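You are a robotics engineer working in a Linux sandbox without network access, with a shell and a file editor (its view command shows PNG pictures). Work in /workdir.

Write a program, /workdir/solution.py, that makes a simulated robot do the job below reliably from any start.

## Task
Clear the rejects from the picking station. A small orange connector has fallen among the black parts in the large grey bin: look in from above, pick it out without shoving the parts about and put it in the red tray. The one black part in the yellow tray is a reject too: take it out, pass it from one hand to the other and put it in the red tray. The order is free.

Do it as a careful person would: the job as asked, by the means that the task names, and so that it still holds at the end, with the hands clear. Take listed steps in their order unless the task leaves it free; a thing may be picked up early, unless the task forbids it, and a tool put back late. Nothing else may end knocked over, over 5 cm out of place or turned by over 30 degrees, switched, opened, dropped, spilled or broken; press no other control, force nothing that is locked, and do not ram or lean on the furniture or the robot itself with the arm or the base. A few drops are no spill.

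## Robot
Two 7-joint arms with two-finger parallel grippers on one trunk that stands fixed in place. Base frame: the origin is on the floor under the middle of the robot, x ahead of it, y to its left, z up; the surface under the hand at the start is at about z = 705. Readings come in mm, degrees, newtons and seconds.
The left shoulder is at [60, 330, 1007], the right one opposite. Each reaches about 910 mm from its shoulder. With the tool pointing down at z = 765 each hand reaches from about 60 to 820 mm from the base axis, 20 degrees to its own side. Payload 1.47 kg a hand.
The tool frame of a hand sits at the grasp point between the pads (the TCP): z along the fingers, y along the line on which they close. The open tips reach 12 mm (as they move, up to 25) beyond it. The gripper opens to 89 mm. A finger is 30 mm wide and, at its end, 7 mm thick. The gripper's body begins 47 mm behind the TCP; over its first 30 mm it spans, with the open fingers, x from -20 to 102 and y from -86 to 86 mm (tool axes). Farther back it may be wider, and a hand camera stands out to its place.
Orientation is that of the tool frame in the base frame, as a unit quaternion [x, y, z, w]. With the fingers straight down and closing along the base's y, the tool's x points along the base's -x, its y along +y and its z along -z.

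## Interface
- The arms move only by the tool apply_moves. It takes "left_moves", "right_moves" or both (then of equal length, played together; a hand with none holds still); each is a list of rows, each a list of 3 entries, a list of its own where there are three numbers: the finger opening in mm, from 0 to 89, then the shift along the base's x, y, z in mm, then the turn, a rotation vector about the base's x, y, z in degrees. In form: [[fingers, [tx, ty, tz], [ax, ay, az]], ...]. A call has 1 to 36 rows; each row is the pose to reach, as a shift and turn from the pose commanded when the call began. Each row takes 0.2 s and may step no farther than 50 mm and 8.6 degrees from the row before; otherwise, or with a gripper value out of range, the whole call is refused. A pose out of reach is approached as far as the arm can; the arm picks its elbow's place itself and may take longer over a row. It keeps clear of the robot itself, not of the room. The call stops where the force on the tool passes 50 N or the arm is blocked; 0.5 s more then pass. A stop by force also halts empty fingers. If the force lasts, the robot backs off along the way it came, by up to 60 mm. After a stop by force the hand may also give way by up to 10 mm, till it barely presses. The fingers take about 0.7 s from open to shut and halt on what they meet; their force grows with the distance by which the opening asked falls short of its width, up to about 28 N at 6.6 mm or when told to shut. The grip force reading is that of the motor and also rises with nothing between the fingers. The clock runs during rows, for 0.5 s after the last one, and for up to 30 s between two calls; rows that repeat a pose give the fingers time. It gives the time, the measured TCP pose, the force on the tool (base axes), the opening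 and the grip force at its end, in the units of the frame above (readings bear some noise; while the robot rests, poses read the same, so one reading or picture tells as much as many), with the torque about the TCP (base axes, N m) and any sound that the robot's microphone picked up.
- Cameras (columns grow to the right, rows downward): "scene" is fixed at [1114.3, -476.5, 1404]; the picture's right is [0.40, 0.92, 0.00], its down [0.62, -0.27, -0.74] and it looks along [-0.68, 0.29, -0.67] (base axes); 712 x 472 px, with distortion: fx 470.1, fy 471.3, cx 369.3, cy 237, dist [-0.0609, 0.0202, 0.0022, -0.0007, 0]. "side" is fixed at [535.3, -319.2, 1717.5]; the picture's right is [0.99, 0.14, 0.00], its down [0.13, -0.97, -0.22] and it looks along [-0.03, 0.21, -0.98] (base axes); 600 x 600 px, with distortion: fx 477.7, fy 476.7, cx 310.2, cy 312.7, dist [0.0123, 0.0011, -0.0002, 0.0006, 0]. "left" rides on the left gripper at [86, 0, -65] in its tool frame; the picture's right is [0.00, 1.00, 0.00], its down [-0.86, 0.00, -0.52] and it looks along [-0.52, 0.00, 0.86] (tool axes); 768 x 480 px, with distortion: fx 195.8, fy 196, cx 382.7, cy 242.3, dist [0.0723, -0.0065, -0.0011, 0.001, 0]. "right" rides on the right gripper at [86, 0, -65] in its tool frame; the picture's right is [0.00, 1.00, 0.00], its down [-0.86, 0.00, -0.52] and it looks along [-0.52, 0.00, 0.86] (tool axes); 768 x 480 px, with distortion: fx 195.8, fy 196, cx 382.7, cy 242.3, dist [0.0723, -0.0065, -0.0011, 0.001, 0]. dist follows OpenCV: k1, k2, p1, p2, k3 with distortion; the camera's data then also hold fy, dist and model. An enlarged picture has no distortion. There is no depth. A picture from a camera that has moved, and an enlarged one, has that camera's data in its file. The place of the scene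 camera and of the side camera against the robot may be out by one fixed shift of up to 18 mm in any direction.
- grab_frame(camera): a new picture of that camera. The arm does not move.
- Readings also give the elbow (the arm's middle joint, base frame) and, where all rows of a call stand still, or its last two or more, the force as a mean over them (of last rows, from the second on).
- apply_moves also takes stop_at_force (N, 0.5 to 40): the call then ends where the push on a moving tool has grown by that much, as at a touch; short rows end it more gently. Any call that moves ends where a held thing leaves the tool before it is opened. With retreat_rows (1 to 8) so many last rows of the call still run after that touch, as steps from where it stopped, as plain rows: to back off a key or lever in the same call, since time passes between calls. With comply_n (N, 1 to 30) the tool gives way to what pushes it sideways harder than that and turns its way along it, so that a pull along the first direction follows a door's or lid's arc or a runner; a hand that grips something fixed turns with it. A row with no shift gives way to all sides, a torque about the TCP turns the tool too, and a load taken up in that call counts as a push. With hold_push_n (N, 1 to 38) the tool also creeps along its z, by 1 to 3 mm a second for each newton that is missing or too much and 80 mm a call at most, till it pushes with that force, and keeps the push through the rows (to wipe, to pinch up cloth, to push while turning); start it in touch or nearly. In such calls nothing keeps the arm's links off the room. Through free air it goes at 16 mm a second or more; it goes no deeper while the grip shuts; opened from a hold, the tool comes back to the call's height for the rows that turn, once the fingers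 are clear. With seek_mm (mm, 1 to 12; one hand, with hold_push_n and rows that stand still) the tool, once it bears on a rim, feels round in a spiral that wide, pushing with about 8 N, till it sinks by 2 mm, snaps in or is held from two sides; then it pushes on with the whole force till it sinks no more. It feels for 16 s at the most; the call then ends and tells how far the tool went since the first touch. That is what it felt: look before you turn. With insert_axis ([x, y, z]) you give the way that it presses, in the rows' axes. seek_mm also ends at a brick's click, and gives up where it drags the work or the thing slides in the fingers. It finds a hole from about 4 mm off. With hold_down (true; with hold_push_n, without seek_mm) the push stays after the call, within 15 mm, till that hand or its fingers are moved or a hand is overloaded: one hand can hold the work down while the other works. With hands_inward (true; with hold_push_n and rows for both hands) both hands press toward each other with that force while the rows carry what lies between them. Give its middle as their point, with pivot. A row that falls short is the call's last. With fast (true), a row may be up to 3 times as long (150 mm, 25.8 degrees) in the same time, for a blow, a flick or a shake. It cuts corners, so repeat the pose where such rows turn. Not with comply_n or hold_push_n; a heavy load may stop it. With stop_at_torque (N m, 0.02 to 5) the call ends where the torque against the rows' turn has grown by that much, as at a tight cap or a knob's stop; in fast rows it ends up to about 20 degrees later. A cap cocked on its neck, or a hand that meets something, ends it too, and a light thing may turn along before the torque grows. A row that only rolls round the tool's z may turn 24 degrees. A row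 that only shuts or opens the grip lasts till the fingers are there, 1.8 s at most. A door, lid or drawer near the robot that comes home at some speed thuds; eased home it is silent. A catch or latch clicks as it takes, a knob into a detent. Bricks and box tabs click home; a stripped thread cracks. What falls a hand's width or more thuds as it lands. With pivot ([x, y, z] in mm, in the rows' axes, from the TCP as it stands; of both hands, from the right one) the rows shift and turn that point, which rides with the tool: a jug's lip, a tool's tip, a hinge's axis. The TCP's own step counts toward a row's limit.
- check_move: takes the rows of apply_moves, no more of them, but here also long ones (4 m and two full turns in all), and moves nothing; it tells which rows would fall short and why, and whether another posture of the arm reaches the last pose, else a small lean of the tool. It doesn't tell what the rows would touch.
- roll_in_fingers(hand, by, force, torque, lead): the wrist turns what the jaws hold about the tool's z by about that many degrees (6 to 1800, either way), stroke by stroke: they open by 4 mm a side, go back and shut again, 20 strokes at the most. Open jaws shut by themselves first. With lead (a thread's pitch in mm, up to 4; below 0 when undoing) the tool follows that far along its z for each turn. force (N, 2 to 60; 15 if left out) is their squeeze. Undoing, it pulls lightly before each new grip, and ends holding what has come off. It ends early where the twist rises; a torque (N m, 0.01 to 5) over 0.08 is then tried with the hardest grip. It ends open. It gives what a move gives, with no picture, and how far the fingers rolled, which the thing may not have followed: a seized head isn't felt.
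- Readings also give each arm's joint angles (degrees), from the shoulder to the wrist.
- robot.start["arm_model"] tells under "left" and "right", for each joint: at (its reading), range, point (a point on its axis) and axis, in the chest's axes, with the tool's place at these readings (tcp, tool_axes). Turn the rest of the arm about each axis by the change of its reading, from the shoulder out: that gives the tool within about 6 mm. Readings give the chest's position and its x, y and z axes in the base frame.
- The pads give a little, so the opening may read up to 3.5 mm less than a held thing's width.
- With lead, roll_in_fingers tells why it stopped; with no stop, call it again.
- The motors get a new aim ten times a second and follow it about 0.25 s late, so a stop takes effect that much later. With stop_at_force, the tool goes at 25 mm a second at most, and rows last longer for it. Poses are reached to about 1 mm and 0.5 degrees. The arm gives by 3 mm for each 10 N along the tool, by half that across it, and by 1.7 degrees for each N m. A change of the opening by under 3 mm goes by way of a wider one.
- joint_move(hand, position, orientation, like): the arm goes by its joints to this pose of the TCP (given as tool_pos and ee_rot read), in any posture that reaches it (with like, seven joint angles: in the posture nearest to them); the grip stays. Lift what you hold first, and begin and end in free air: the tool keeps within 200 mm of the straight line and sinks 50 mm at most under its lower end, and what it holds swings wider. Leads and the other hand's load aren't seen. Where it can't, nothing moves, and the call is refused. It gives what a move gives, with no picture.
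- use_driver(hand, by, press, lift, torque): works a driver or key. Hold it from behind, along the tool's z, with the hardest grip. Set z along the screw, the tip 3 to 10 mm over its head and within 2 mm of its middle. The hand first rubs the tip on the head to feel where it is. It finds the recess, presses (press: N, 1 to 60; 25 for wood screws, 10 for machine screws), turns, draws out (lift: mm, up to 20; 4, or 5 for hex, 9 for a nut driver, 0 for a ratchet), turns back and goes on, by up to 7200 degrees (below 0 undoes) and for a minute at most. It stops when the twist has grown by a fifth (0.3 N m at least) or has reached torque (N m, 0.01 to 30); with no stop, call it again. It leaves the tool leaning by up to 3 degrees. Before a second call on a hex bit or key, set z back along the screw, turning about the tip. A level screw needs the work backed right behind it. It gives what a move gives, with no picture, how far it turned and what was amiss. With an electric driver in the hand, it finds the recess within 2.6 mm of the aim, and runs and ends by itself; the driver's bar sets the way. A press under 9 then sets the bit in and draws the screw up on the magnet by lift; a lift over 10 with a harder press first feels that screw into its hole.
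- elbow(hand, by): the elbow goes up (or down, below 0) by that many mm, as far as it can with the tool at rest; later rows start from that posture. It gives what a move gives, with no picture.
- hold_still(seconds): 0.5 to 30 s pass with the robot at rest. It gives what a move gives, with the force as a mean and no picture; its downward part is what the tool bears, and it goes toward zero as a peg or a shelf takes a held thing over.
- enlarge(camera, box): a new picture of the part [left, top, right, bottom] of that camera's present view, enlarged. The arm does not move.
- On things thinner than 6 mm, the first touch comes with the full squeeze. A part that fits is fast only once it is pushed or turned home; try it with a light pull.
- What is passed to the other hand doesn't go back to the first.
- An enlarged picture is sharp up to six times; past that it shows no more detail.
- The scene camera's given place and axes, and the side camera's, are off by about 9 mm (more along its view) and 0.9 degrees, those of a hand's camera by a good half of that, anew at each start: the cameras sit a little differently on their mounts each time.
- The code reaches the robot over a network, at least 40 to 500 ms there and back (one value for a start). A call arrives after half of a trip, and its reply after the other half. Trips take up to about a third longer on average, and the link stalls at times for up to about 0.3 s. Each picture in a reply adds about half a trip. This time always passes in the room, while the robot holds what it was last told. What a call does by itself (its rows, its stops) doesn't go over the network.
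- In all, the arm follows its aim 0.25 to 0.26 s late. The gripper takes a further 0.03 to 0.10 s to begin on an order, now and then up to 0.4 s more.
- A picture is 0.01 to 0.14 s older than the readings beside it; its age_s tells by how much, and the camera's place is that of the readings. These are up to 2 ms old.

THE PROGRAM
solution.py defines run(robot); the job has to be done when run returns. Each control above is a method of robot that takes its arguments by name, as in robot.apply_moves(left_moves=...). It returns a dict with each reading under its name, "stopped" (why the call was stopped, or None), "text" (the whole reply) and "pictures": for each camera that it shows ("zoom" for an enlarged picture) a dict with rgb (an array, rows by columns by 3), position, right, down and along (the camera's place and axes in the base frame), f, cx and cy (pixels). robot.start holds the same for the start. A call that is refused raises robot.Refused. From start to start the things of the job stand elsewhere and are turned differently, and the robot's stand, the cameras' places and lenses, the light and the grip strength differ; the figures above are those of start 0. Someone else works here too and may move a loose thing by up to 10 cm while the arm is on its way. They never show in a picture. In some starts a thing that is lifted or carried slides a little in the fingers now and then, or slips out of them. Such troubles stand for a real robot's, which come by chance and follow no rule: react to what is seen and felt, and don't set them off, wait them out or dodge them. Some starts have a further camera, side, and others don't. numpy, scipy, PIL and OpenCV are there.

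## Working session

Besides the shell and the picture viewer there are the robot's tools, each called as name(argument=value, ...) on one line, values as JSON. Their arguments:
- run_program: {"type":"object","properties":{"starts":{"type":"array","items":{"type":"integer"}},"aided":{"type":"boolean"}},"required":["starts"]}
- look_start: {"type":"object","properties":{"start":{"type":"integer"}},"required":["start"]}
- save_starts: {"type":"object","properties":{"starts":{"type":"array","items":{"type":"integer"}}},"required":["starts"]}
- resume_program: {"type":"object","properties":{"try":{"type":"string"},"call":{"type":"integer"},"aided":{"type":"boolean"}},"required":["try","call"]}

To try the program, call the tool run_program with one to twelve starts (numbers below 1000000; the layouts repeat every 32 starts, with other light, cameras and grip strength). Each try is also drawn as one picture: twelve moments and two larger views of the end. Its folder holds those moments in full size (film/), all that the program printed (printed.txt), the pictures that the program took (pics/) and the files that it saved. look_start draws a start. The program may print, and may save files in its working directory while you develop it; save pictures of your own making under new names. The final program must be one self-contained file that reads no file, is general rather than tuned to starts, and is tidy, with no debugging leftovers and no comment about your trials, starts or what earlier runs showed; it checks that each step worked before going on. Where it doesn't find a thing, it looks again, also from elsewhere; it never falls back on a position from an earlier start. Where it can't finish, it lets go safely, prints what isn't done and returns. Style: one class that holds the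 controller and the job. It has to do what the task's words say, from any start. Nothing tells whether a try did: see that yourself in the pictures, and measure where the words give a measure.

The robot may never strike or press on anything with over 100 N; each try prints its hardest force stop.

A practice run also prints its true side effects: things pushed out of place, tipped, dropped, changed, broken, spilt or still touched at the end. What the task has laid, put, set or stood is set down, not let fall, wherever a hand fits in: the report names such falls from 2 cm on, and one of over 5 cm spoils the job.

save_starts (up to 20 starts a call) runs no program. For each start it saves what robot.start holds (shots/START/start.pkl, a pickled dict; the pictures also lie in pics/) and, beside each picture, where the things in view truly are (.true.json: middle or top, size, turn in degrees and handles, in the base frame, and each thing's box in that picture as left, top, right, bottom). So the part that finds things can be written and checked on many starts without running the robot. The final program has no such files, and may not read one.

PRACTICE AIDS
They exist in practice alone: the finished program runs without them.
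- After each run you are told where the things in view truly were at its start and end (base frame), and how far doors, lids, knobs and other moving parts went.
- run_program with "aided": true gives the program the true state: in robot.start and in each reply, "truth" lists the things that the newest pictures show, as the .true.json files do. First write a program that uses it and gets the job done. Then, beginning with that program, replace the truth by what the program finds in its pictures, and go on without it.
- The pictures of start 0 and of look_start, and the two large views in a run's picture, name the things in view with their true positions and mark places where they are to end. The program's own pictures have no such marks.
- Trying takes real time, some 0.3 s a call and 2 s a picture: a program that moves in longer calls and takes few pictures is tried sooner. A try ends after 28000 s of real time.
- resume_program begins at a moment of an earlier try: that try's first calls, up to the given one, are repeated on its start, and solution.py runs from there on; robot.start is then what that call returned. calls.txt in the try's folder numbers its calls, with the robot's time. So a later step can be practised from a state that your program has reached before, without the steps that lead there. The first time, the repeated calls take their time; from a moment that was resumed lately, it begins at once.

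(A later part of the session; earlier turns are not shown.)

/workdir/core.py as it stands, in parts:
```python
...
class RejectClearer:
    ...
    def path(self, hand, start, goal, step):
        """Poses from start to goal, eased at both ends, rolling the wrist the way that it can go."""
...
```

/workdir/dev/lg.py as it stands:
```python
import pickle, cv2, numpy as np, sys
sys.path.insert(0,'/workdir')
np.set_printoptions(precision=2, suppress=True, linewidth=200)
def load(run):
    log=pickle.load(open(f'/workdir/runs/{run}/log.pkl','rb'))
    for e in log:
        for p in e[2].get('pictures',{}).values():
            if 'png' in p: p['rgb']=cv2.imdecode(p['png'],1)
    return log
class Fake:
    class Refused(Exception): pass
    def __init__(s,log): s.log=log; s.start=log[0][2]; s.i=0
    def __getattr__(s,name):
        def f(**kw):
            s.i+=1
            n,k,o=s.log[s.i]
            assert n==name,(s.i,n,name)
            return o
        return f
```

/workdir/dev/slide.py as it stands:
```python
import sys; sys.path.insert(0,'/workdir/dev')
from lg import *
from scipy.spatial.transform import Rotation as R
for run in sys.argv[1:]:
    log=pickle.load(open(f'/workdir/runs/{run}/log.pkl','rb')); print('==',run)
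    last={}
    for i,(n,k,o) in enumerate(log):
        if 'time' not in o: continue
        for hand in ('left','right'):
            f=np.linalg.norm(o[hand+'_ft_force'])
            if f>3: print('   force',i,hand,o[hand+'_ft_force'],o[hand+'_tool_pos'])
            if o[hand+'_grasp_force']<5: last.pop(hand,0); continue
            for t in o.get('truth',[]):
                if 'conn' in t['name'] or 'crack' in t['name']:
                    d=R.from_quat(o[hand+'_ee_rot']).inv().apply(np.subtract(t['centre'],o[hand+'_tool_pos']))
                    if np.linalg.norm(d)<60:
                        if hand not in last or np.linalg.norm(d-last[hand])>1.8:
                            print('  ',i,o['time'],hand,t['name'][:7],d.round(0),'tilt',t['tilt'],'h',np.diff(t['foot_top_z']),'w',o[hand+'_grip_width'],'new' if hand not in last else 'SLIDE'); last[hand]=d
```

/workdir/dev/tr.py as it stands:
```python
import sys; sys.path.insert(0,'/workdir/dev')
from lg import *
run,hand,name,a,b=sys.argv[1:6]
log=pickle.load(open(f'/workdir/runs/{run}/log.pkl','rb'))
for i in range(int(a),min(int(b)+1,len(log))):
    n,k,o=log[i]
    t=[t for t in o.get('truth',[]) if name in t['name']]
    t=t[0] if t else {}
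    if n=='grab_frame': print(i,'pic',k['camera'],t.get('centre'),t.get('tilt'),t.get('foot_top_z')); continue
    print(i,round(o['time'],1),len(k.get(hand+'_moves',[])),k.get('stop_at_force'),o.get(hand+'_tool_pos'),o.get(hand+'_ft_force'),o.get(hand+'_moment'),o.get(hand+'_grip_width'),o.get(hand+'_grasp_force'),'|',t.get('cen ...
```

run_program(starts=[51,52,53,64,65,66,67,68,69,70], aided=true)

```text
start 51: the program ran to its end; ended at 203 s after 81 calls; force stops 0; side effects: none; picture: runs/011_start51/film.png
truly, at the start (base frame, mm): orange connector middle [864.0, -244.0, 817.0], turned 49.0 degrees; red tray middle [501.0, -238.0, 722.0], turned -100.0 degrees; cracked plastic part middle [500.0, -40.0, 729.0], turned -90.0 degrees; black plastic part middle [552.0, -398.0, 729.0], turned -70.0 degrees; yellow tray middle [500.0, -40.0, 722.0], turned -90.0 degrees; black plastic part middle [550.0, -490.0, 729.0], turned -20.0 degrees; black plastic part middle [626.0, -400.0, 729.0], turned 30.0 degrees; blue tray middle [590.0, -445.0, 722.0], turned -90.0 degrees; yellow test button middle [535.0, 335.0, 752.0], slid to -0.0 (shut 0.0, open 4.0); parts scale middle [360.0, -601.0, 714.0], turned -90.0 degrees; black plastic part middle [745.0, -372.0, 750.0], turned -93.0 degrees; black plastic part middle [756.0, -426.0, 771.0], turned -130.0 degrees; black plastic part middle [770.0, -277.0, 783.0], turned 126.0 degrees; black plastic part middle [749.0, -298.0, 744.0], turned 59.0 degrees; black plastic part middle [767.0, -57.0, 765.0], turned -100.0 degrees; black plastic part middle [786.0, -375.0, 774.0], turned 128.0 degrees
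truly, at the end (base frame, mm): orange connector middle [499.0, -290.0, 724.0], turned 143.0 degrees; red tray middle [501.0, -238.0, 722.0], turned -100.0 degrees; cracked plastic part middle [506.0, -220.0, 729.0], turned -65.0 degrees; parts scale middle [360.0, -601.0, 714.0], turned -90.0 degrees; black plastic part middle [550.0, -490.0, 729.0], turned -20.0 degrees; yellow test button middle [535.0, 335.0, 752.0], slid to -0.0 (shut 0.0, open 4.0); black plastic part middle [552.0, -398.0, 729.0], turned -70.0 degrees; parts scale tare button middle [274.0, -656.0, 724.0], slid to -0.0 (shut 0.0, open 2.0); blue tray middle [590.0, -445.0, 722.0], turned -90.0 degrees; tester air valve middle [538.0, 420.0, 758.0], turned to 0.0 degrees (shut 0.0, open 90.0); black plastic part middle [626.0, -400.0, 729.0], turned 30.0 degrees; yellow tray middle [500.0, -40.0, 722.0], turned -90.0 degrees
truly, parts that move: yellow test button slides from 0 (shut) to 4 (open) mm: -0 at the start, -0 to -0 on the way, -0 at the end; tester air valve turns from 0 (shut) to 90 (open) degrees: 0 at the start, 0 to 0 on the way, 0 at the end; parts scale tare button slides from 0 (shut) to 2 (open) mm: -0 at the start, -0 to -0 on the way, -0 at the end
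['[56 148s] Trouble: the part slipped out of the right hand.', '[81 203s] The connector lies in the red tray.', '[81 203s] The part lies in the red tray.'] cpu 19

start 52: the program ran to its end; ended at 196 s after 90 calls; force stops 0; side effects: none; picture: runs/011_start52/film.png
truly, at the start (base frame, mm): orange connector middle [864.0, -295.0, 817.0], turned 49.0 degrees; red tray middle [327.0, -335.0, 722.0], turned -18.0 degrees; cracked plastic part middle [500.0, -90.0, 729.0], turned -90.0 degrees; black plastic part middle [552.0, -448.0, 729.0], turned -70.0 degrees; black plastic part middle [550.0, -540.0, 729.0], turned -20.0 degrees; black plastic part middle [626.0, -450.0, 729.0], turned 30.0 degrees; blue tray middle [590.0, -495.0, 722.0], turned -90.0 degrees; yellow tray middle [500.0, -90.0, 722.0], turned -90.0 degrees; black plastic part middle [756.0, -476.0, 771.0], turned -130.0 degrees; black plastic part middle [744.0, -422.0, 750.0], turned -93.0 degrees; parts scale middle [360.0, -651.0, 714.0], turned -90.0 degrees; black plastic part middle [770.0, -327.0, 783.0], turned 126.0 degrees; black plastic part middle [786.0, -425.0, 774.0], turned 128.0 degrees; black plastic part middle [749.0, -348.0, 744.0], turned 59.0 degrees; black plastic part middle [757.0, -471.0, 731.0], turned 51.0 degrees; black plastic part middle [797.0, -512.0, 777.0], turned 116.0 degrees
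truly, at the end (base frame, mm): orange connector middle [362.0, -334.0, 724.0], turned -19.0 degrees; red tray middle [327.0, -335.0, 722.0], turned -18.0 degrees; cracked plastic part middle [297.0, -328.0, 729.0], turned -18.0 degrees; yellow test button middle [535.0, 285.0, 752.0], slid to -0.0 (shut 0.0, open 4.0); black plastic part middle [552.0, -448.0, 729.0], turned -70.0 degrees; black plastic part middle [550.0, -540.0, 729.0], turned -20.0 degrees; tester air valve middle [538.0, 370.0, 758.0], turned to 0.0 degrees (shut 0.0, open 90.0); parts scale middle [360.0, -651.0, 714.0], turned -90.0 degrees; blue tray middle [590.0, -495.0, 722.0], turned -90.0 degrees; black plastic part middle [626.0, -450.0, 729.0], turned 30.0 degrees; parts scale tare button middle [274.0, -706.0, 724.0], slid to -0.0 (shut 0.0, open 2.0); yellow tray middle [500.0, -90.0, 722.0], turned -90.0 degrees
truly, parts that move: yellow test button slides from 0 (shut) to 4 (open) mm: -0 at the start, -0 to -0 on the way, -0 at the end; tester air valve turns from 0 (shut) to 90 (open) degrees: 0 at the start, 0 to 0 on the way, 0 at the end; parts scale tare button slides from 0 (shut) to 2 (open) mm: -0 at the start, -0 to -0 on the way, -0 at the end
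['[22 52s] Trouble: the connector slipped out of the right hand.', '[90 196s] The connector lies in the red tray.', '[90 196s] The part lies in the red tray.'] cpu 20

start 53: the program ran to its end; ended at 264 s after 120 calls; force stops 0; side effects: cracked part was dropped, not set down; picture: runs/011_start53/film.png
truly, at the start (base frame, mm): orange connector middle [864.0, -195.0, 817.0], turned 49.0 degrees; red tray middle [379.0, -265.0, 722.0], turned 180.0 degrees; cracked plastic part middle [500.0, 10.0, 729.0], turned -90.0 degrees; yellow tray middle [500.0, 10.0, 722.0], turned -90.0 degrees; black plastic part middle [552.0, -348.0, 729.0], turned -70.0 degrees; black plastic part middle [767.0, -7.0, 765.0], turned -100.0 degrees; black plastic part middle [550.0, -440.0, 729.0], turned -20.0 degrees; yellow test button middle [535.0, 385.0, 752.0], slid to -0.0 (shut 0.0, open 4.0); black plastic part middle [626.0, -350.0, 729.0], turned 30.0 degrees; blue tray middle [590.0, -395.0, 722.0], turned -90.0 degrees; black plastic part middle [751.0, -127.0, 766.0], turned 17.0 degrees
truly, at the end (base frame, mm): orange connector middle [395.0, -220.0, 724.0], turned -177.0 degrees; red tray middle [378.0, -265.0, 722.0], turned 180.0 degrees; cracked plastic part middle [358.0, -286.0, 729.0], turned -140.0 degrees; parts scale middle [360.0, -551.0, 714.0], turned -90.0 degrees; black plastic part middle [550.0, -440.0, 729.0], turned -20.0 degrees; parts scale tare button middle [274.0, -606.0, 724.0], slid to -0.0 (shut 0.0, open 2.0); black plastic part middle [552.0, -348.0, 729.0], turned -70.0 degrees; yellow test button middle [535.0, 385.0, 752.0], slid to -0.0 (shut 0.0, open 4.0); blue tray middle [590.0,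 -395.0, 722.0], turned -90.0 degrees; yellow tray middle [500.0, 10.0, 722.0], turned -90.0 degrees; black plastic part middle [626.0, -350.0, 729.0], turned 30.0 degrees; tester air valve middle [539.0, 470.0, 758.0], turned to 0.0 degrees (shut 0.0, open 90.0); red power switch middle [550.0, -757.0, 770.0], turned to 90.0 degrees (shut 0.0, open 90.0)
truly, parts that move: yellow test button slides from 0 (shut) to 4 (open) mm: -0 at the start, -0 to -0 on the way, -0 at the end; tester air valve turns from 0 (shut) to 90 (open) degrees: 0 at the start, 0 to 0 on the way, 0 at the end; parts scale tare button slides from 0 (shut) to 2 (open) mm: -0 at the start, -0 to -0 on the way, -0 at the end; red power switch turns from 0 (shut) to 90 (open) degrees: 90 at the start, 90 to 90 on the way, 90 at the end
['[53 131s] Trouble: the part slipped out of the right hand.', '[65 154s] Trouble: the fingers met something beside the part.', '[77 176s] Trouble: the fingers met something beside the part.', '[120 264s] The connector lies in the red tray.', '[120 264s] The part lies in the red tray.'] cpu 29

start 64: the program ran to its end; ended at 453 s after 257 calls; force stops 0; side effects: none; picture: runs/011_start64/film.png
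truly, at the start (base frame, mm): orange connector middle [864.0, -245.0, 817.0], turned 49.0 degrees; red tray middle [377.0, -272.0, 722.0], turned 62.0 degrees; cracked plastic part middle [500.0, -40.0, 729.0], turned -90.0 degrees; black plastic part middle [552.0, -398.0, 729.0], turned -70.0 degrees; black plastic part middle [550.0, -490.0, 729.0], turned -20.0 degrees; black plastic part middle [626.0, -400.0, 729.0], turned 30.0 degrees; blue tray middle [590.0, -445.0, 722.0], turned -90.0 degrees; yellow tray middle [500.0, -40.0, 722.0], turned -90.0 degrees; parts scale middle [360.0, -601.0, 714.0], turned -90.0 degrees; black plastic part middle [744.0, -372.0, 750.0], turned -93.0 degrees; black plastic part middle [770.0, -277.0, 783.0], turned 126.0 degrees; black plastic part middle [756.0, -426.0, 771.0], turned -130.0 degrees; yellow test button middle [535.0, 335.0, 752.0], slid to -0.0 (shut 0.0, open 4.0); black plastic part middle [749.0, -298.0, 744.0], turned 59.0 degrees
truly, at the end (base frame, mm): orange connector middle [676.0, -234.0, 720.0], turned 17.0 degrees; red tray middle [377.0, -272.0, 722.0], turned 62.0 degrees; cracked plastic part middle [397.0, -243.0, 729.0], turned 22.0 degrees; parts scale middle [360.0, -601.0, 714.0], turned -90.0 degrees; black plastic part middle [550.0, -490.0, 729.0], turned -20.0 degrees; yellow test button middle [535.0, 335.0, 752.0], slid to -0.0 (shut 0.0, open 4.0); black plastic part middle [552.0, -398.0, 729.0], turned -70.0 degrees; parts scale tare button middle [274.0, -656.0, 724.0], slid to -0.0 (shut 0.0, open 2.0); blue tray middle [590.0, -445.0, 722.0], turned -90.0 degrees; tester air valve middle [539.0, 420.0, 758.0], turned to 0.0 degrees (shut 0.0, open 90.0); black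 plastic part middle [626.0, -400.0, 729.0], turned 30.0 degrees; yellow tray middle [500.0, -40.0, 722.0], turned -90.0 degrees
truly, parts that move: yellow test button slides from 0 (shut) to 4 (open) mm: -0 at the start, -0 to -0 on the way, -0 at the end; tester air valve turns from 0 (shut) to 90 (open) degrees: 0 at the start, 0 to 0 on the way, 0 at the end; parts scale tare button slides from 0 (shut) to 2 (open) mm: -0 at the start, -0 to -0 on the way, -0 at the end; red power switch turns from 0 (shut) to 90 (open) degrees: 90 at the start, 90 to 90 on the way, 90 at the end; black auto button slides from 0 (shut) to 4 (open) mm: -0 at the start, -0 to -0 on the way, -0 at the end; green scan button slides from 0 (shut) to 4 (open) mm: -0 at the start, -0 to -0 on the way, -0 at the end
['[244 430s] Trouble: the right hand has no room to grip the connector.', '[250 438s] Trouble: the right hand has no room to grip the connector.', '[256 447s] Trouble: the right hand has no room to grip the connector.', '[257 453s] Not done: the connector has not been set down in the red tray.', '[257 453s] The part lies in the red tray.'] cpu 61

start 65: the program ran to its end; ended at 185 s after 78 calls; force stops 0; side effects: none; picture: runs/011_start65/film.png
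truly, at the start (base frame, mm): orange connector middle [864.0, -244.0, 817.0], turned 49.0 degrees; red tray middle [519.0, -219.0, 722.0], turned 5.0 degrees; cracked plastic part middle [500.0, -40.0, 729.0], turned -90.0 degrees; black plastic part middle [552.0, -398.0, 729.0], turned -70.0 degrees; black plastic part middle [550.0, -490.0, 729.0], turned -20.0 degrees; black plastic part middle [626.0, -400.0, 729.0], turned 30.0 degrees; blue tray middle [590.0, -445.0, 722.0], turned -90.0 degrees; yellow tray middle [500.0, -40.0, 722.0], turned -90.0 degrees; black plastic part middle [745.0, -372.0, 750.0], turned -93.0 degrees; black plastic part middle [756.0, -426.0, 771.0], turned -130.0 degrees; black plastic part middle [770.0, -277.0, 783.0], turned 126.0 degrees; black plastic part middle [749.0, -298.0, 744.0], turned 59.0 degrees; black plastic part middle [786.0, -375.0, 774.0], turned 128.0 degrees; parts scale middle [360.0, -601.0, 714.0], turned -90.0 degrees; black plastic part middle [757.0, -421.0, 731.0], turned 51.0 degrees; black plastic part middle [793.0, -240.0, 784.0], turned -30.0 degrees
truly, at the end (base frame, mm): orange connector middle [527.0, -179.0, 724.0], turned -170.0 degrees; red tray middle [519.0, -219.0, 722.0], turned 5.0 degrees; cracked plastic part middle [517.0, -248.0, 729.0], turned 55.0 degrees; parts scale middle [360.0, -601.0, 714.0], turned -90.0 degrees; black plastic part middle [550.0, -490.0, 729.0], turned -20.0 degrees; yellow test button middle [535.0, 335.0, 752.0], slid to -0.0 (shut 0.0, open 4.0); black plastic part middle [552.0, -398.0, 729.0], turned -70.0 degrees; parts scale tare button middle [274.0, -656.0, 724.0], slid to -0.0 (shut 0.0, open 2.0); blue tray middle [590.0, -445.0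, 722.0], turned -90.0 degrees; tester air valve middle [538.0, 420.0, 758.0], turned to 0.0 degrees (shut 0.0, open 90.0); black plastic part middle [626.0, -400.0, 729.0], turned 30.0 degrees; yellow tray middle [500.0, -40.0, 722.0], turned -90.0 degrees
truly, parts that move: yellow test button slides from 0 (shut) to 4 (open) mm: -0 at the start, -0 to -0 on the way, -0 at the end; tester air valve turns from 0 (shut) to 90 (open) degrees: 0 at the start, 0 to 0 on the way, 0 at the end; parts scale tare button slides from 0 (shut) to 2 (open) mm: -0 at the start, -0 to -0 on the way, -0 at the end
['[22 54s] Trouble: the connector slipped out of the right hand.', '[78 185s] The connector lies in the red tray.', '[78 185s] The part lies in the red tray.'] cpu 17

start 66: the program ran to its end; ended at 192 s after 81 calls; force stops 0; side effects: none; picture: runs/011_start66/film.png
truly, at the start (base frame, mm): orange connector middle [864.0, -245.0, 817.0], turned 49.0 degrees; red tray middle [387.0, -359.0, 722.0], turned -88.0 degrees; cracked plastic part middle [500.0, -40.0, 729.0], turned -90.0 degrees; yellow tray middle [500.0, -40.0, 722.0], turned -90.0 degrees; black plastic part middle [550.0, -490.0, 729.0], turned -20.0 degrees; black plastic part middle [552.0, -398.0, 729.0], turned -70.0 degrees; parts scale middle [360.0, -601.0, 714.0], turned -90.0 degrees; blue tray middle [590.0, -445.0, 722.0], turned -90.0 degrees; black plastic part middle [626.0, -400.0, 729.0], turned 30.0 degrees; black plastic part middle [767.0, -57.0, 765.0], turned -100.0 degrees; parts scale tare button middle [274.0, -656.0, 724.0], slid to -0.0 (shut 0.0, open 2.0); black plastic part middle [751.0, -177.0, 766.0], turned 17.0 degrees;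 black plastic part middle [775.0, -92.0, 731.0], turned 18.0 degrees; black plastic part middle [756.0, -426.0, 771.0], turned -130.0 degrees; black plastic part middle [744.0, -372.0, 750.0], turned -93.0 degrees; black plastic part middle [808.0, -126.0, 753.0], turned -42.0 degrees
truly, at the end (base frame, mm): orange connector middle [326.0, -363.0, 724.0], turned 179.0 degrees; red tray middle [311.0, -329.0, 722.0], turned -88.0 degrees; cracked plastic part middle [306.0, -295.0, 729.0], turned 53.0 degrees; parts scale middle [360.0, -601.0, 714.0], turned -90.0 degrees; black plastic part middle [550.0, -490.0, 729.0], turned -20.0 degrees; yellow test button middle [535.0, 335.0, 752.0], slid to -0.0 (shut 0.0, open 4.0); black plastic part middle [552.0, -398.0, 729.0], turned -70.0 degrees; parts scale tare button middle [274.0, -656.0, 724.0], slid to -0.0 (shut 0.0, open 2.0); blue tray middle [590.0, -445.0, 722.0], turned -90.0 degrees; tester air valve middle [539.0, 420.0, 758.0], turned to 0.0 degrees (shut 0.0, open 90.0); black plastic part middle [626.0, -400.0, 729.0], turned 30.0 degrees; yellow tray middle [500.0, -40.0, 722.0], turned -90.0 degrees
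truly, parts that move: parts scale tare button slides from 0 (shut) to 2 (open) mm: -0 at the start, -0 to -0 on the way, -0 at the end; yellow test button slides from 0 (shut) to 4 (open) mm: -0 at the start, -0 to -0 on the way, -0 at the end; tester air valve turns from 0 (shut) to 90 (open) degrees: 0 at the start, 0 to 0 on the way, 0 at the end
['[23 55s] Trouble: the connector slipped out of the right hand.', '[81 192s] The connector lies in the red tray.', '[81 192s] The part lies in the red tray.'] cpu 18

start 67: the program ran to its end; ended at 502 s after 219 calls; force stops 0; side effects: part was pushed out of place; picture: runs/011_start67/film.png
truly, at the start (base frame, mm): orange connector middle [864.0, -245.0, 817.0], turned 49.0 degrees; red tray middle [397.0, -320.0, 722.0], turned -2.0 degrees; cracked plastic part middle [500.0, -40.0, 729.0], turned -90.0 degrees; black plastic part middle [550.0, -490.0, 729.0], turned -20.0 degrees; black plastic part middle [552.0, -398.0, 729.0], turned -70.0 degrees; yellow tray middle [500.0, -40.0, 722.0], turned -90.0 degrees; blue tray middle [590.0, -445.0, 722.0], turned -90.0 degrees; black plastic part middle [626.0, -400.0, 729.0], turned 30.0 degrees; parts scale middle [360.0, -601.0, 714.0], turned -90.0 degrees; yellow test button middle [535.0, 335.0, 752.0], slid to -0.0 (shut 0.0, open 4.0); parts scale tare button middle [274.0, -656.0, 724.0], slid to -0.0 (shut 0.0, open 2.0); black plastic part middle [756.0, -426.0, 771.0], turned -130.0 degrees; black plastic part middle [744.0, -372.0, 750.0], turned -93.0 degrees; black plastic part middle [750.0, -513.0, 743.0], turned -66.0 degrees; black plastic part middle [767.0, -57.0, 765.0], turned -100.0 degrees; black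 plastic part middle [797.0, -462.0, 777.0], turned 116.0 degrees
truly, at the end (base frame, mm): orange connector middle [849.0, -263.0, 803.0], turned 90.0 degrees; red tray middle [397.0, -320.0, 722.0], turned -2.0 degrees; cracked plastic part middle [433.0, -326.0, 729.0], turned -12.0 degrees; parts scale middle [360.0, -601.0, 714.0], turned -90.0 degrees; black plastic part middle [550.0, -490.0, 729.0], turned -20.0 degrees; black plastic part middle [552.0, -398.0, 729.0], turned -70.0 degrees; parts scale tare button middle [274.0, -656.0, 724.0], slid to -0.0 (shut 0.0, open 2.0); blue tray middle [590.0, -445.0, 722.0], turned -90.0 degrees; tester air valve middle [539.0, 420.0, 758.0], turned to 0.0 degrees (shut 0.0, open 90.0); black plastic part middle [626.0, -400.0, 729.0], turned 30.0 degrees; yellow tray middle [500.0, -40.0, 722.0], turned -90.0 degrees
truly, parts that move: yellow test button slides from 0 (shut) to 4 (open) mm: -0 at the start, -0 to -0 on the way, -0 at the end; parts scale tare button slides from 0 (shut) to 2 (open) mm: -0 at the start, -0 to -0 on the way, -0 at the end; tester air valve turns from 0 (shut) to 90 (open) degrees: 0 at the start, 0 to 0 on the way, 0 at the end
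['[194 444s] Trouble: the fingers met something beside the connector.', '[206 470s] Trouble: the fingers met something beside the connector.', '[218 496s] Trouble: the fingers met something beside the connector.', '[219 501s] Not done: the connector has not been set down in the red tray.', '[219 501s] The part lies in the red tray.'] cpu 47

start 68: the program ran to its end; ended at 578 s after 328 calls; force stops 0; side effects: none; picture: runs/011_start68/film.png
truly, at the start (base frame, mm): orange connector middle [864.0, -195.0, 817.0], turned 49.0 degrees; red tray middle [402.0, -254.0, 722.0], turned 174.0 degrees; cracked plastic part middle [500.0, 10.0, 729.0], turned -90.0 degrees; yellow tray middle [500.0, 10.0, 722.0], turned -90.0 degrees; black plastic part middle [552.0, -348.0, 729.0], turned -70.0 degrees; black plastic part middle [550.0, -440.0, 729.0], turned -20.0 degrees; black plastic part middle [626.0, -350.0, 729.0], turned 30.0 degrees; blue tray middle [590.0, -395.0, 722.0], turned -90.0 degrees
truly, at the end (base frame, mm): orange connector middle [402.0, -292.0, 724.0], turned 163.0 degrees; red tray middle [402.0, -254.0, 722.0], turned 174.0 degrees; cracked plastic part middle [448.0, -394.0, 733.0], turned -116.0 degrees; parts scale middle [360.0, -551.0, 714.0], turned -90.0 degrees; black plastic part middle [550.0, -440.0, 729.0], turned -20.0 degrees; parts scale tare button middle [274.0, -606.0, 724.0], slid to -0.0 (shut 0.0, open 2.0); black plastic part middle [552.0, -348.0, 729.0], turned -70.0 degrees; yellow test button middle [535.0, 385.0, 752.0], slid to -0.0 (shut 0.0, open 4.0); blue tray middle [590.0, -395.0, 722.0], turned -90.0 degrees; yellow tray middle [501.0, 10.0, 722.0], turned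 -90.0 degrees; black plastic part middle [626.0, -350.0, 729.0], turned 30.0 degrees; tester air valve middle [539.0, 470.0, 758.0], turned to 0.0 degrees (shut 0.0, open 90.0); red power switch middle [550.0, -757.0, 770.0], turned to 90.0 degrees (shut 0.0, open 90.0)
truly, parts that move: yellow test button slides from 0 (shut) to 4 (open) mm: -0 at the start, -0 to -0 on the way, -0 at the end; tester air valve turns from 0 (shut) to 90 (open) degrees: 0 at the start, 0 to 0 on the way, 0 at the end; parts scale tare button slides from 0 (shut) to 2 (open) mm: -0 at the start, -0 to -0 on the way, -0 at the end; red power switch turns from 0 (shut) to 90 (open) degrees: 90 at the start, 90 to 90 on the way, 90 at the end
['[291 506s] Trouble: the part has moved.', '[309 537s] Trouble: the part is gone.', '[327 572s] Trouble: the part is gone.', '[328 578s] The connector lies in the red tray.', '[328 578s] Not done: the part has not been set down in the red tray.'] cpu 72

start 69: the program ran to its end; ended at 230 s after 143 calls; force stops 9, the hardest at 57 N; side effects: none; picture: runs/011_start69/film.png
truly, at the start (base frame, mm): orange connector middle [864.0, -295.0, 817.0], turned 49.0 degrees; red tray middle [350.0, -403.0, 722.0], turned -129.0 degrees; cracked plastic part middle [500.0, -90.0, 729.0], turned -90.0 degrees; black plastic part middle [552.0, -448.0, 729.0], turned -70.0 degrees; black plastic part middle [550.0, -540.0, 729.0], turned -20.0 degrees; blue tray middle [590.0, -495.0, 722.0], turned -90.0 degrees; black plastic part middle [626.0, -450.0, 729.0], turned 30.0 degrees; yellow tray middle [500.0, -90.0, 722.0], turned -90.0 degrees; parts scale middle [360.0, -651.0, 714.0], turned -90.0 degrees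; black plastic part middle [756.0, -476.0, 771.0], turned -130.0 degrees; black plastic part middle [744.0, -422.0, 750.0], turned -93.0 degrees; parts scale tare button middle [274.0, -706.0, 724.0], slid to -0.0 (shut 0.0, open 2.0); black plastic part middle [767.0, -107.0, 765.0], turned -100.0 degrees; black plastic part middle [786.0, -425.0, 774.0], turned 128.0 degrees; black plastic part middle [770.0, -327.0, 783.0], turned 126.0 degrees; black plastic part middle [750.0, -563.0, 743.0], turned -66.0 degrees
truly, at the end (base frame, mm): orange connector middle [378.0, -384.0, 724.0], turned 150.0 degrees; red tray middle [350.0, -403.0, 722.0], turned -129.0 degrees; cracked plastic part middle [536.0, -107.0, 737.0], turned -145.0 degrees; yellow test button middle [535.0, 285.0, 752.0], slid to -0.0 (shut 0.0, open 4.0); black plastic part middle [552.0, -448.0, 729.0], turned -70.0 degrees; black plastic part middle [550.0, -540.0, 729.0], turned -20.0 degrees; tester air valve middle [538.0, 370.0, 758.0], turned to 0.0 degrees (shut 0.0, open 90.0); parts scale middle [360.0, -651.0, 714.0], turned -90.0 degrees; blue tray middle [590.0, -495.0, 722.0], turned -90.0 degrees; black plastic part middle [626.0, -450.0, 729.0], turned 30.0 degrees; parts scale tare button middle [274.0, -706.0, 724.0], slid to -0.0 (shut 0.0, open 2.0); yellow tray middle [500.0, -90.0, 722.0], turned -90.0 degrees
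truly, parts that move: parts scale tare button slides from 0 (shut) to 2 (open) mm: -0 at the start, -0 to -0 on the way, -0 at the end; yellow test button slides from 0 (shut) to 4 (open) mm: -0 at the start, -0 to -0 on the way, -0 at the end; tester air valve turns from 0 (shut) to 90 (open) degrees: 0 at the start, 0 to 0 on the way, 0 at the end
['[136 218s] Trouble: the left arm was stopped: stopped in row 6 (left hand): the force on t', '[139 221s] Trouble: the left arm was stopped: stopped in row 6 (left hand): the force on t', '[142 225s] Trouble: the left arm was stopped: stopped in row 5 (left hand): the force on t', '[143 230s] The connector lies in the red tray.', '[143 230s] Not done: the part has not been set down in the red tray.'] cpu 31

start 70: the program ran to its end; ended at 184 s after 78 calls; force stops 0; side effects: none; picture: runs/011_start70/film.png
truly, at the start (base frame, mm): orange connector middle [864.0, -195.0, 817.0], turned 49.0 degrees; red tray middle [449.0, -182.0, 722.0], turned -79.0 degrees; cracked plastic part middle [500.0, 10.0, 729.0], turned -90.0 degrees; yellow tray middle [500.0, 10.0, 722.0], turned -90.0 degrees; black plastic part middle [552.0, -348.0, 729.0], turned -70.0 degrees; black plastic part middle [550.0, -440.0, 729.0], turned -20.0 degrees; black plastic part middle [626.0, -350.0, 729.0], turned 30.0 degrees; yellow test button middle [535.0, 385.0, 752.0], slid to -0.0 (shut 0.0, open 4.0); blue tray middle [590.0, -395.0, 722.0], turned -90.0 degrees; black plastic part middle [744.0, -322.0, 750.0], turned -93.0 degrees; black plastic part middle [770.0, -227.0, 783.0], turned 126.0 degrees; black plastic part middle [756.0, -376.0, 771.0], turned -130.0 degrees; tester air valve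 middle [539.0, 470.0, 758.0], turned to 0.0 degrees (shut 0.0, open 90.0); parts scale middle [360.0, -551.0, 714.0], turned -90.0 degrees; black plastic part middle [749.0, -248.0, 744.0], turned 59.0 degrees; black plastic part middle [786.0, -325.0, 774.0], turned 128.0 degrees
truly, at the end (base frame, mm): orange connector middle [430.0, -154.0, 724.0], turned -171.0 degrees; red tray middle [448.0, -183.0, 722.0], turned -79.0 degrees; cracked plastic part middle [454.0, -217.0, 729.0], turned 62.0 degrees; parts scale middle [360.0, -551.0, 714.0], turned -90.0 degrees; black plastic part middle [550.0, -440.0, 729.0], turned -20.0 degrees; parts scale tare button middle [274.0, -606.0, 724.0], slid to -0.0 (shut 0.0, open 2.0); black plastic part middle [552.0, -348.0, 729.0], turned -70.0 degrees; yellow test button middle [535.0, 385.0, 752.0], slid to -0.0 (shut 0.0, open 4.0); blue tray middle [590.0, -395.0, 722.0], turned -90.0 degrees; yellow tray middle [500.0, 10.0, 722.0], turned -90.0 degrees; black plastic part middle [626.0, -350.0, 729.0], turned 30.0 degrees; tester air valve middle [539.0, 470.0, 758.0], turned to 0.0 degrees (shut 0.0, open 90.0); red power switch middle [550.0, -757.0, 770.0], turned to 90.0 degrees (shut 0.0, open 90.0)
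truly, parts that move: yellow test button slides from 0 (shut) to 4 (open) mm: -0 at the start, -0 to -0 on the way, -0 at the end; tester air valve turns from 0 (shut) to 90 (open) degrees: 0 at the start, 0 to 0 on the way, 0 at the end; parts scale tare button slides from 0 (shut) to 2 (open) mm: -0 at the start, -0 to -0 on the way, -0 at the end; red power switch turns from 0 (shut) to 90 (open) degrees: 90 at the start, 90 to 90 on the way, 90 at the end
['[22 52s] Trouble: the connector slipped out of the right hand.', '[78 184s] The connector lies in the red tray.', '[78 184s] The part lies in the red tray.'] cpu 18
```

```bash
cd /workdir; R=$(cd runs; ls -d 011_*); for r in $R; do echo $r $(grep -h "induced" runs/$r/notes.txt); done; for s in 69; do echo == $s; grep -A16 induced runs/011_start$s/notes.txt | cut -c1-260; done; for s in 53 68 67; do echo == $s; grep -A16 induced runs/011_start$s/notes.txt | grep -v "tray " | cut -c1-150; done
```

```text
011_start51 [56 148s] STOP induced drop of part at row 20 near [493.1, -230.7, 822.5]
011_start52 [22 52s] STOP induced drop of connector at row 26 near [472.6, -320.1, 953.9]
011_start53 [53 131s] STOP induced drop of part at row 12 near [334.3, -289.3, 901.3]
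011_start64 [22 50s] STOP induced drop of connector at row 24 near [554.1, -261.1, 979.2]
011_start65 [22 54s] STOP induced drop of connector at row 30 near [464.6, -214.9, 908.4]
011_start66 [23 55s] STOP induced drop of connector at row 23 near [583.2, -301.2, 987.0]
011_start67 [22 55s] STOP induced drop of connector at row 14 near [841.5, -248.9, 1056.0]
011_start68
011_start69 [46 93s] STOP induced drop of part at row 12 near [455.8, -74.4, 813.5]
011_start70 [22 52s] STOP induced drop of connector at row 22 near [610.7, -202.6, 1054.7]
== 69
[46 93s] STOP induced drop of part at row 12 near [455.8, -74.4, 813.5]
[46 93s] PRINT Trouble: the part slipped out of the left hand.
[61 111s] tray yellow [500.02 -88.75 705.  ] 89.82 0.31
[61 111s] located part [ 538.74 -108.92  729.98] [0.64 0.45 0.63] [ 0.52 -0.85  0.07] 1.59
[77 136s] located part [519.18 195.7  764.4 ] [ 0.58 -0.25  0.77] [-0.74 -0.57  0.37] 0.84
[77 136s] grasp part [519.18 195.7  768.1 ] [0.79 0.61 0.  ] [ 0.61 -0.79  0.  ] [ 0.  0. -1.] 76.00 108.25 -37.60
[77 136s] PRINT Trouble: the left hand has no room to grip the part.
[83 144s] located part [511.17 153.34 890.49] [ 0.99 -0.   -0.11] [0.11 0.08 0.99] 0.03
[83 144s] grasp part [511.17 153.34 894.19] [0.94 0.34 0.  ] [ 0.34 -0.94  0.  ] [ 0.  0. -1.] 76.00 3.80 7.98
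[85 148s] PRINT Trouble: the part is gone.
[92 158s] located part [521.38 200.87 756.84] [ 0.37 -0.93 -0.06] [-0.74 -0.33  0.59] 0.41
[92 158s] grasp part [518.79 199.73 759.22] [-0.59 -0.26 -0.77] [-0.41  0.91 -0.  ] [ 0.7   0.31 -0.64] 76.00 113.07 -42.99
[92 158s] PRINT Trouble: the left hand has no room to grip the part.
[98 166s] located part [531.88 202.14 893.32] [ 1.   -0.02  0.04] [-0.04 -0.05  1.  ] 0.05
[98 166s] grasp part [531.88 202.14 897.02] [ 0.98 -0.17  0.  ] [-0.17 -0.98  0.  ] [ 0.  0. -1.] 76.00 1.02 23.04
[100 170s] PRINT Trouble: the part is gone.
[107 180s] located part [528.6  202.88 891.56] [1.   0.02 0.05] [-0.05 -0.07  1.  ] 0.09
== 53
[53 131s] STOP induced drop of part at row 12 near [334.3, -289.3, 901.3]
[53 131s] PRINT Trouble: the part slipped out of the right hand.
[60 141s] located part [ 414.44 -278.25  736.6 ] [-0.11  0.99  0.02] [-0.02 -0.02  1.  ] 0.45
[60 141s] grasp part [ 414.44 -278.25  740.3 ] [ 0.94 -0.34  0.  ] [-0.34 -0.94  0.  ] [ 0.  0. -1.] 76.00 3.56 6.18
[62 146s] correction [ 1.38  2.81 -0.12] 0.98
[64 152s] STOP stopped in row 12 (right hand): the force on the tool changed by as much as was asked; the commanded pose now lies on the row's line, a
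[64 152s] touch 12.85
[65 154s] PRINT Trouble: the fingers met something beside the part.
[72 163s] located part [ 415.5  -276.04  736.14] [ 0.96  0.29 -0.01] [ 0.01 -0.01  1.  ] 0.39
[72 163s] grasp part [ 415.5  -276.04  739.84] [0.98 0.17 0.  ] [ 0.17 -0.98  0.  ] [ 0.  0. -1.] 76.00 17.10 -0.79
[74 168s] correction [ 0.26 -0.07 -0.19] 2.45
[76 174s] STOP stopped in row 10 (right hand): the force on the tool changed by as much as was asked; the commanded pose now lies on the row's line, a
[76 174s] touch 16.26
[77 176s] PRINT Trouble: the fingers met something beside the part.
== 68
== 67
[22 55s] STOP induced drop of connector at row 14 near [841.5, -248.9, 1056.0]
[22 55s] PRINT Trouble: the connector slipped out of the right hand.
[29 66s] located connector [ 835.71 -269.73  801.1 ] [-0.97  0.11 -0.23] [-0.24 -0.04  0.97] 0.67
[29 66s] grasp connector [ 839.35 -270.58  815.54] [ 0.95 -0.11  0.31] [-0.1  -0.99 -0.03] [ 0.31  0.   -0.95] 39.66 0.53 14.89
[31 72s] correction [ 2.36 -0.18 -0.93] -0.59
[33 77s] STOP stopped in row 7 (right hand): the force on the tool changed by as much as was asked; the commanded pose now lies on the row's line, as 
[33 77s] touch 24.50
[34 80s] PRINT Trouble: the fingers met something beside the connector.
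[41 91s] located connector [ 835.96 -270.53  800.53] [-0.96  0.1  -0.26] [-0.25  0.03  0.97] 0.70
[41 91s] grasp connector [ 831.94 -269.24  812.9 ] [ 0.94 -0.1   0.32] [-0.13 -0.99  0.06] [ 0.31 -0.1  -0.95] 40.30 4.24 7.77
[43 96s] correction [ 2.32  0.03 -0.81] -1.54
[45 102s] STOP stopped in row 9 (right hand): the force on the tool changed by as much as was asked; the commanded pose now lies on the row's line, as
[45 102s] touch 19.20
[46 105s] PRINT Trouble: the fingers met something beside the connector.
[53 118s] located connector [ 836.17 -269.72  800.59] [-0.96  0.11 -0.25] [-0.27 -0.11  0.96] 0.66
[53 118s] grasp connector [ 839.07 -274.48  814.46] [ 0.93 -0.12  0.34] [-0.01 -0.95 -0.31] [ 0.36  0.29 -0.89] 43.22 6.07 9.37
[55 123s] correction [ 2.14 -1.29 -1.24] -1.96
```

```bash
cd /workdir; sed -n 7,50p runs/011_start68/notes.txt | grep -v "] tray [ry]" | cut -c1-190; python3 dev/slide.py 011_start68 | head -12
```

```text
[15 33s] located connector [ 851.56 -198.77  812.75] [0.95 0.25 0.19] [-0.14 -0.22  0.97] 0.40
[15 33s] grasp connector [ 852.72 -198.23  828.09] [0.88 0.19 0.43] [ 0.21 -0.98 -0.01] [ 0.42  0.09 -0.9 ] 43.01 2.52 17.72
[17 37s] correction [ 1.42  0.12 -0.42] -0.70
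[20 45s] gripped connector 30.20 [0.0, 0.4, -0.9]
[23 55s] place connector [ 399.94 -290.26  740.34] [ 0.96 -0.1   0.25] [ 0.25 -0.03 -0.97] 7.09 9.19 0
[25 58s] tray check red 2.11
[27 66s] STOP stopped in row 16 (right hand): the force on the tool changed by as much as was asked; the commanded pose now lies on the row's line, as far along as the tool got
[27 66s] set down 5.16 [0.3, -0.4, 1.0]
[39 87s] located part [497.04  11.69 733.3 ] [ 0.03  1.   -0.05] [-0.04  0.05  1.  ] 0.34
[39 87s] grasp part [497.04  11.69 737.  ] [ 0.77 -0.64  0.  ] [-0.64 -0.77  0.  ] [ 0.  0. -1.] 76.00 0.40 33.62
[41 91s] correction [-0.78  0.49  0.64] 0.23
[44 100s] gripped part 60.40 [0.1, -0.1, 0.4]
[46 108s] STOP stopped in row 18 (left hand): the held thing left the tool; the commanded pose is now the measured one
[46 108s] PRINT Trouble: the part slipped out of the left hand.
[73 151s] located part [431.36 102.52 931.25] [ 0.91 -0.27  0.31] [-0.29  0.1   0.95] 0.18
[73 151s] grasp part [431.36 102.52 934.95] [ 0.94 -0.34  0.  ] [-0.34 -0.94  0.  ] [ 0.  0. -1.] 76.00 1.65 36.30
[75 155s] PRINT Trouble: the part has moved.
[82 165s] located part [481.09 141.79 817.43] [ 0.74 -0.33 -0.59] [-0.57 -0.76 -0.3 ] 2.77
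[90 178s] located part [494.87 132.19 810.59] [ 0.69 -0.55 -0.47] [-0.45 -0.84  0.32] 2.41
[96 188s] located part [485.95 123.62 897.13] [-0.5  -0.86 -0.01] [-0.69  0.4   0.61] 0.12
[96 188s] grasp part [484.35 124.54 900.33] [ 0.75 -0.43  0.5 ] [-0.5  -0.87  0.  ] [ 0.43 -0.25 -0.87] 76.00 1.92 15.95
[98 192s] PRINT Trouble: the part has moved.
[105 204s] located part [570.59 107.9  865.91] [ 0.47  0.88 -0.08] [ 0.87 -0.45  0.18] 0.57
[105 204s] grasp part [568.07 109.2  868.29] [-0.57  0.29 -0.77] [0.46 0.89 0.  ] [ 0.68 -0.35 -0.64] 76.00 89.70 -30.55
[105 204s] PRINT Trouble: the left hand has no room to grip the part.
[111 212s] located part [497.33 171.28 888.72] [ 1.   -0.01  0.1 ] [-0.06 -0.88  0.47] 0.31
[111 212s] grasp part [497.14 168.45 891.1 ] [-0.04 -0.64 -0.77] [-1.    0.06 -0.  ] [ 0.05  0.76 -0.64] 66.00 42.65 -7.80
[111 212s] PRINT Trouble: the left hand has no room to grip the part.
[117 222s] located part [489.32 158.17 832.37] [-0.93  0.22  0.3 ] [ 0.19  0.98 -0.1 ] 1.71
[125 234s] located part [498.63  99.7  851.15] [-0.06 -1.    0.07] [-0.93  0.08  0.35] 2.23
[131 246s] located part [559.18 499.29 809.42] [ 0.42  0.9  -0.16] [ 0.88 -0.35  0.33] 3.33
[145 272s] located part [662.79 -37.61 892.23] [ 0.91  0.38 -0.18] [ 0.42 -0.79  0.46] 0.16
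[145 272s] grasp part [661.93 -35.97 895.44] [ 0.4  -0.77  0.5 ] [-0.88 -0.47  0.  ] [ 0.23 -0.44 -0.87] 66.00 80.44 -20.02
[145 272s] PRINT Trouble: the left hand has no room to grip the part.
== 011_start68
   20 45.1 right orange  [ 5.  0. 13.] tilt 91 h [52.] w 30.2 new
   22 55.0 right orange  [ 2.  0. 18.] tilt 90 h [42.] w 30.2 SLIDE
   44 99.8 left cracked [ 3. -0. 10.] tilt 0 h [40.] w 60.4 new
   45 102.5 left cracked [ 4. -0. 16.] tilt 0 h [40.] w 60.4 SLIDE
```

```bash
cd /workdir; grep -n "STOP" runs/011_start69/notes.txt | cut -c1-330 | head -5; python3 - <<'EOF'
import sys; sys.path.insert(0,'/workdir/dev')
from lg import *
log=pickle.load(open('/workdir/runs/011_start69/log.pkl','rb'))
for i,(n,k,o) in enumerate(log):
    if n=='apply_moves' and 108<i<126:
        print(i,len(k.get('left_moves',[])),o['left_tool_pos'],o['left_ee_rot'],o['left_ft_force'],o['left_elbow'],bool(o.get('stopped')))
EOF
```

```text
14:[27 58s] STOP stopped in row 10 (right hand): the force on the tool changed by as much as was asked; the commanded pose now lies on the row's line, as far along as the tool got
22:[46 93s] STOP induced drop of part at row 12 near [455.8, -74.4, 813.5]
43:[117 193s] STOP stopped in row 6 (left hand): the force on the tool passed its limit at 56 N (the readings are from after the stop); the commanded pose is now the measured one
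45:[121 198s] STOP stopped in row 6 (left hand): the force on the tool passed its limit at 54 N (the readings are from after the stop); the commanded pose is now the measured one
47:[124 202s] STOP stopped in row 5 (left hand): the force on the tool passed its limit at 56 N (the readings are from after the stop); the commanded pose is now the measured one
110 8 [539.2, 280.2, 850.0] [0.966, -0.259, -0.001, 0.0] [0.4, 0.2, -1.3] [170.9, 341.9, 1281.4] False
111 3 [539.2, 280.2, 850.0] [0.966, -0.259, -0.001, 0.0] [0.3, 0.0, 0.3] [170.9, 341.9, 1281.4] False
113 7 [588.5, 365.6, 849.9] [0.966, -0.259, -0.001, 0.0] [-0.2, -0.2, -0.3] [203.5, 380.2, 1263.5] False
115 6 [564.0, 323.0, 850.2] [0.966, -0.259, -0.001, 0.0] [0.4, 0.6, -1.0] [187.3, 360.9, 1272.1] False
117 9 [593.6, 294.4, 882.4] [0.989, -0.146, 0.011, 0.002] [-1.2, -0.3, 0.0] [196.1, 354.6, 1271.9] True
118 6 [591.0, 258.3, 849.5] [0.967, -0.256, -0.014, -0.004] [-0.2, -0.4, -0.5] [222.5, 349.6, 1259.0] False
119 3 [591.1, 258.3, 849.7] [0.967, -0.256, -0.014, -0.004] [0.5, -0.3, 0.6] [222.5, 349.6, 1259.0] False
121 7 [623.3, 305.8, 844.5] [0.937, -0.346, 0.025, -0.026] [0.6, 0.9, 0.5] [228.2, 368.1, 1250.5] True
122 6 [589.4, 257.0, 849.7] [0.97, -0.242, -0.007, 0.011] [-0.1, -0.4, 0.5] [219.3, 350.1, 1259.4] False
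124 7 [619.5, 303.4, 845.8] [0.943, -0.33, 0.022, -0.019] [0.2, -0.2, -1.6] [224.0, 362.2, 1254.4] True
125 6 [591.8, 258.1, 851.1] [0.969, -0.249, -0.004, 0.007] [0.2, 0.5, 0.1] [217.7, 349.9, 1259.9] False
```

```bash
cd /workdir; python3 - <<'EOF'
import sys; sys.path.insert(0,'/workdir/dev')
from lg import *
log=pickle.load(open('/workdir/runs/011_start68/log.pkl','rb'))
last=None
for i,(n,k,o) in enumerate(log):
    t=[t for t in o.get('truth',[]) if 'cracked' in t['name']]
    if t and i>42 and t[0]['centre']!=last:
        last=t[0]['centre']; print(i,n,o.get('left_tool_pos'),o.get('left_grip_width'),last,t[0]['tilt'],o.get('sound'))
print(log[46][2]['text'][:400])
EOF
sed -n '/77 176s/,$p' runs/011_start53/notes.txt | grep -v "] tray [ry]" | cut -c1-150; python3 dev/tr.py 011_start53 right cracked 104 119 | cut -c1-170
```

```text
43 apply_moves [497.2, 12.3, 738.3] 76.0 [500.0, 10.0, 729.0] 0 None
45 apply_moves [499.1, 12.3, 792.2] 60.4 [502.0, 10.0, 776.0] 0 None
46 apply_moves [349.0, -39.6, 866.0] 0.0 [299.0, -355.0, 735.0] 82 None
47 apply_moves [280.4, -26.3, 850.0] 0.0 [448.0, -394.0, 733.0] 71 None
time: 107.6
left_tool_pos: [349.0, -39.6, 866.0]
left_ee_rot: [0.687, 0.14, -0.165, 0.694]
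left_ft_force: [0.6, 0.5, -0.3]
left_mean force: [0.11, -0.11, 0.03]
left_moment: [0.02, 0.0, -0.04]
left_grip_width: 0.0
left_grasp_force: 22.3
left_joint angles: [-35.3, 42.7, 57.5, 143.7, 97.7, 55.1, -61.4]
left_elbow: [264.4, 423.7, 1200.9]
right_tool_pos: [382.3, -458.1, 1018.9]
right_ee_rot: [1.0, -0.0
[77 176s] PRINT Trouble: the fingers met something beside the part.
[84 185s] located part [ 415.4  -276.17  736.23] [0.06 1.   0.02] [ 0.   -0.02  1.  ] 0.38
[84 185s] grasp part [ 415.4  -276.17  764.09] [0.26 0.97 0.  ] [ 0.97 -0.26  0.  ] [ 0.  0. -1.] 22.00 17.91 17.94
[86 191s] correction [ 0.97 -1.77  0.82] 1.92
[88 198s] STOP stopped in row 15 (right hand): the force on the tool changed by as much as was asked; the commanded pose now lies on the row's line, a
[88 198s] touch 1.04
[90 202s] gripped part 6.40 [-0.5, -0.3, 0.6]
[93 208s] STOP stopped in row 6 (right hand): the force on the tool changed by as much as was asked; the commanded pose now lies on the row's line, as
[102 222s] located part [ 384.28 -266.65  734.94] [-0.8   0.6  -0.01] [0.   0.02 1.  ] 0.32
[102 222s] grasp part [ 384.28 -266.65  738.64] [0.17 0.98 0.  ] [ 0.98 -0.17  0.  ] [ 0.  0. -1.] 76.00 2.18 14.62
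[104 226s] correction [ 0.4  -0.69  0.41] 2.16
[107 235s] gripped part 60.80 [-0.6, 0.6, -0.1]
[110 240s] place part [ 357.19 -287.36  739.17] [0.71 0.7  0.  ] [ 0.  0. -1.] 1.83 16.68 468
[112 244s] tray check red 1.26
[114 252s] STOP stopped in row 18 (right hand): the force on the tool changed by as much as was asked; the commanded pose now lies on the row's line, 
[114 252s] set down 0.23 [0.4, 0.0, -0.3]
[120 264s] PRINT The connector lies in the red tray.
[120 264s] PRINT The part lies in the red tray.
104 pic right [384.0, -265.0, 729.0] 0 [709.0, 749.0]
105 229.0 7 4 [383.7, -267.0, 773.8] [0.7, -0.4, 0.3] [0.01, -0.02, 0.0] 76.2 0.1 | [384.0, -265.0, 729.0] 0 [709.0, 749.0]  
106 232.9 16 3 [385.1, -267.1, 739.3] [0.1, 0.1, 0.7] [0.01, -0.01, 0.0] 76.2 0.0 | [384.0, -265.0, 729.0] 0 [709.0, 749.0]  
107 234.8 3 None [384.7, -267.3, 739.4] [-0.6, 0.6, -0.1] [-0.01, 0.02, 0.0] 60.8 20.5 | [385.0, -266.0, 729.0] 0 [709.0, 749.0]  
108 237.5 10 None [385.6, -267.5, 794.2] [-0.3, -0.3, 0.1] [-0.01, -0.01, 0.01] 60.8 21.0 | [386.0, -266.0, 784.0] 0 [764.0, 804.0]  
109 240.0 8 None [349.7, -312.3, 900.8] [0.6, -0.3, -0.3] [0.0, -0.03, 0.02] 60.8 20.7 | [351.0, -311.0, 890.0] 0 [870.0, 911.0]  
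110 pic right [351.0, -311.0, 890.0] 0 [870.0, 910.0]
111 244.1 7 None [359.5, -284.5, 803.6] [0.9, 0.0, -0.9] [0.0, 0.03, 0.0] 60.8 20.4 | [361.0, -283.0, 793.0] 1 [773.0, 813.0]  
112 pic right [361.0, -283.0, 793.0] 1 [773.0, 813.0]
113 247.4 11 3 [356.7, -289.4, 769.5] [-0.2, 0.1, -0.5] [-0.02, 0.02, -0.01] 60.8 20.4 | [358.0, -288.0, 759.0] 0 [739.0, 779.0]  
114 251.8 24 2.5 [357.0, -287.1, 739.4] [0.4, 0.0, -0.3] [0.0, -0.04, 0.0] 60.8 20.6 | [358.0, -286.0, 729.0] 0 [709.0, 749.0] stopped in row 18 (right hand): the force o
115 253.4 3 None [357.0, -287.1, 739.4] [0.1, -0.3, -0.3] [-0.01, 0.0, -0.04] 72.7 0.0 | [358.0, -286.0, 729.0] 0 [709.0, 749.0]  
116 256.3 11 None [357.7, -286.6, 810.3] [-0.3, 0.5, -0.2] [0.01, 0.03, 0.01] 72.7 0.1 | [358.0, -286.0, 729.0] 0 [709.0, 749.0]  
117 258.5 7 None [333.1, -294.2, 898.9] [-0.2, 0.5, 0.4] [0.02, 0.04, -0.03] 72.7 0.0 | [358.0, -286.0, 729.0] 0 [709.0, 749.0]  
118 260.0 3 None [333.1, -294.2, 898.9] [0.2, 0.8, -0.6] [-0.01, 0.01, -0.01] 89.0 0.1 | [358.0, -286.0, 729.0] 0 [709.0, 749.0]  
119 pic right [358.0, -286.0, 729.0] 0 [709.0, 749.0]
```

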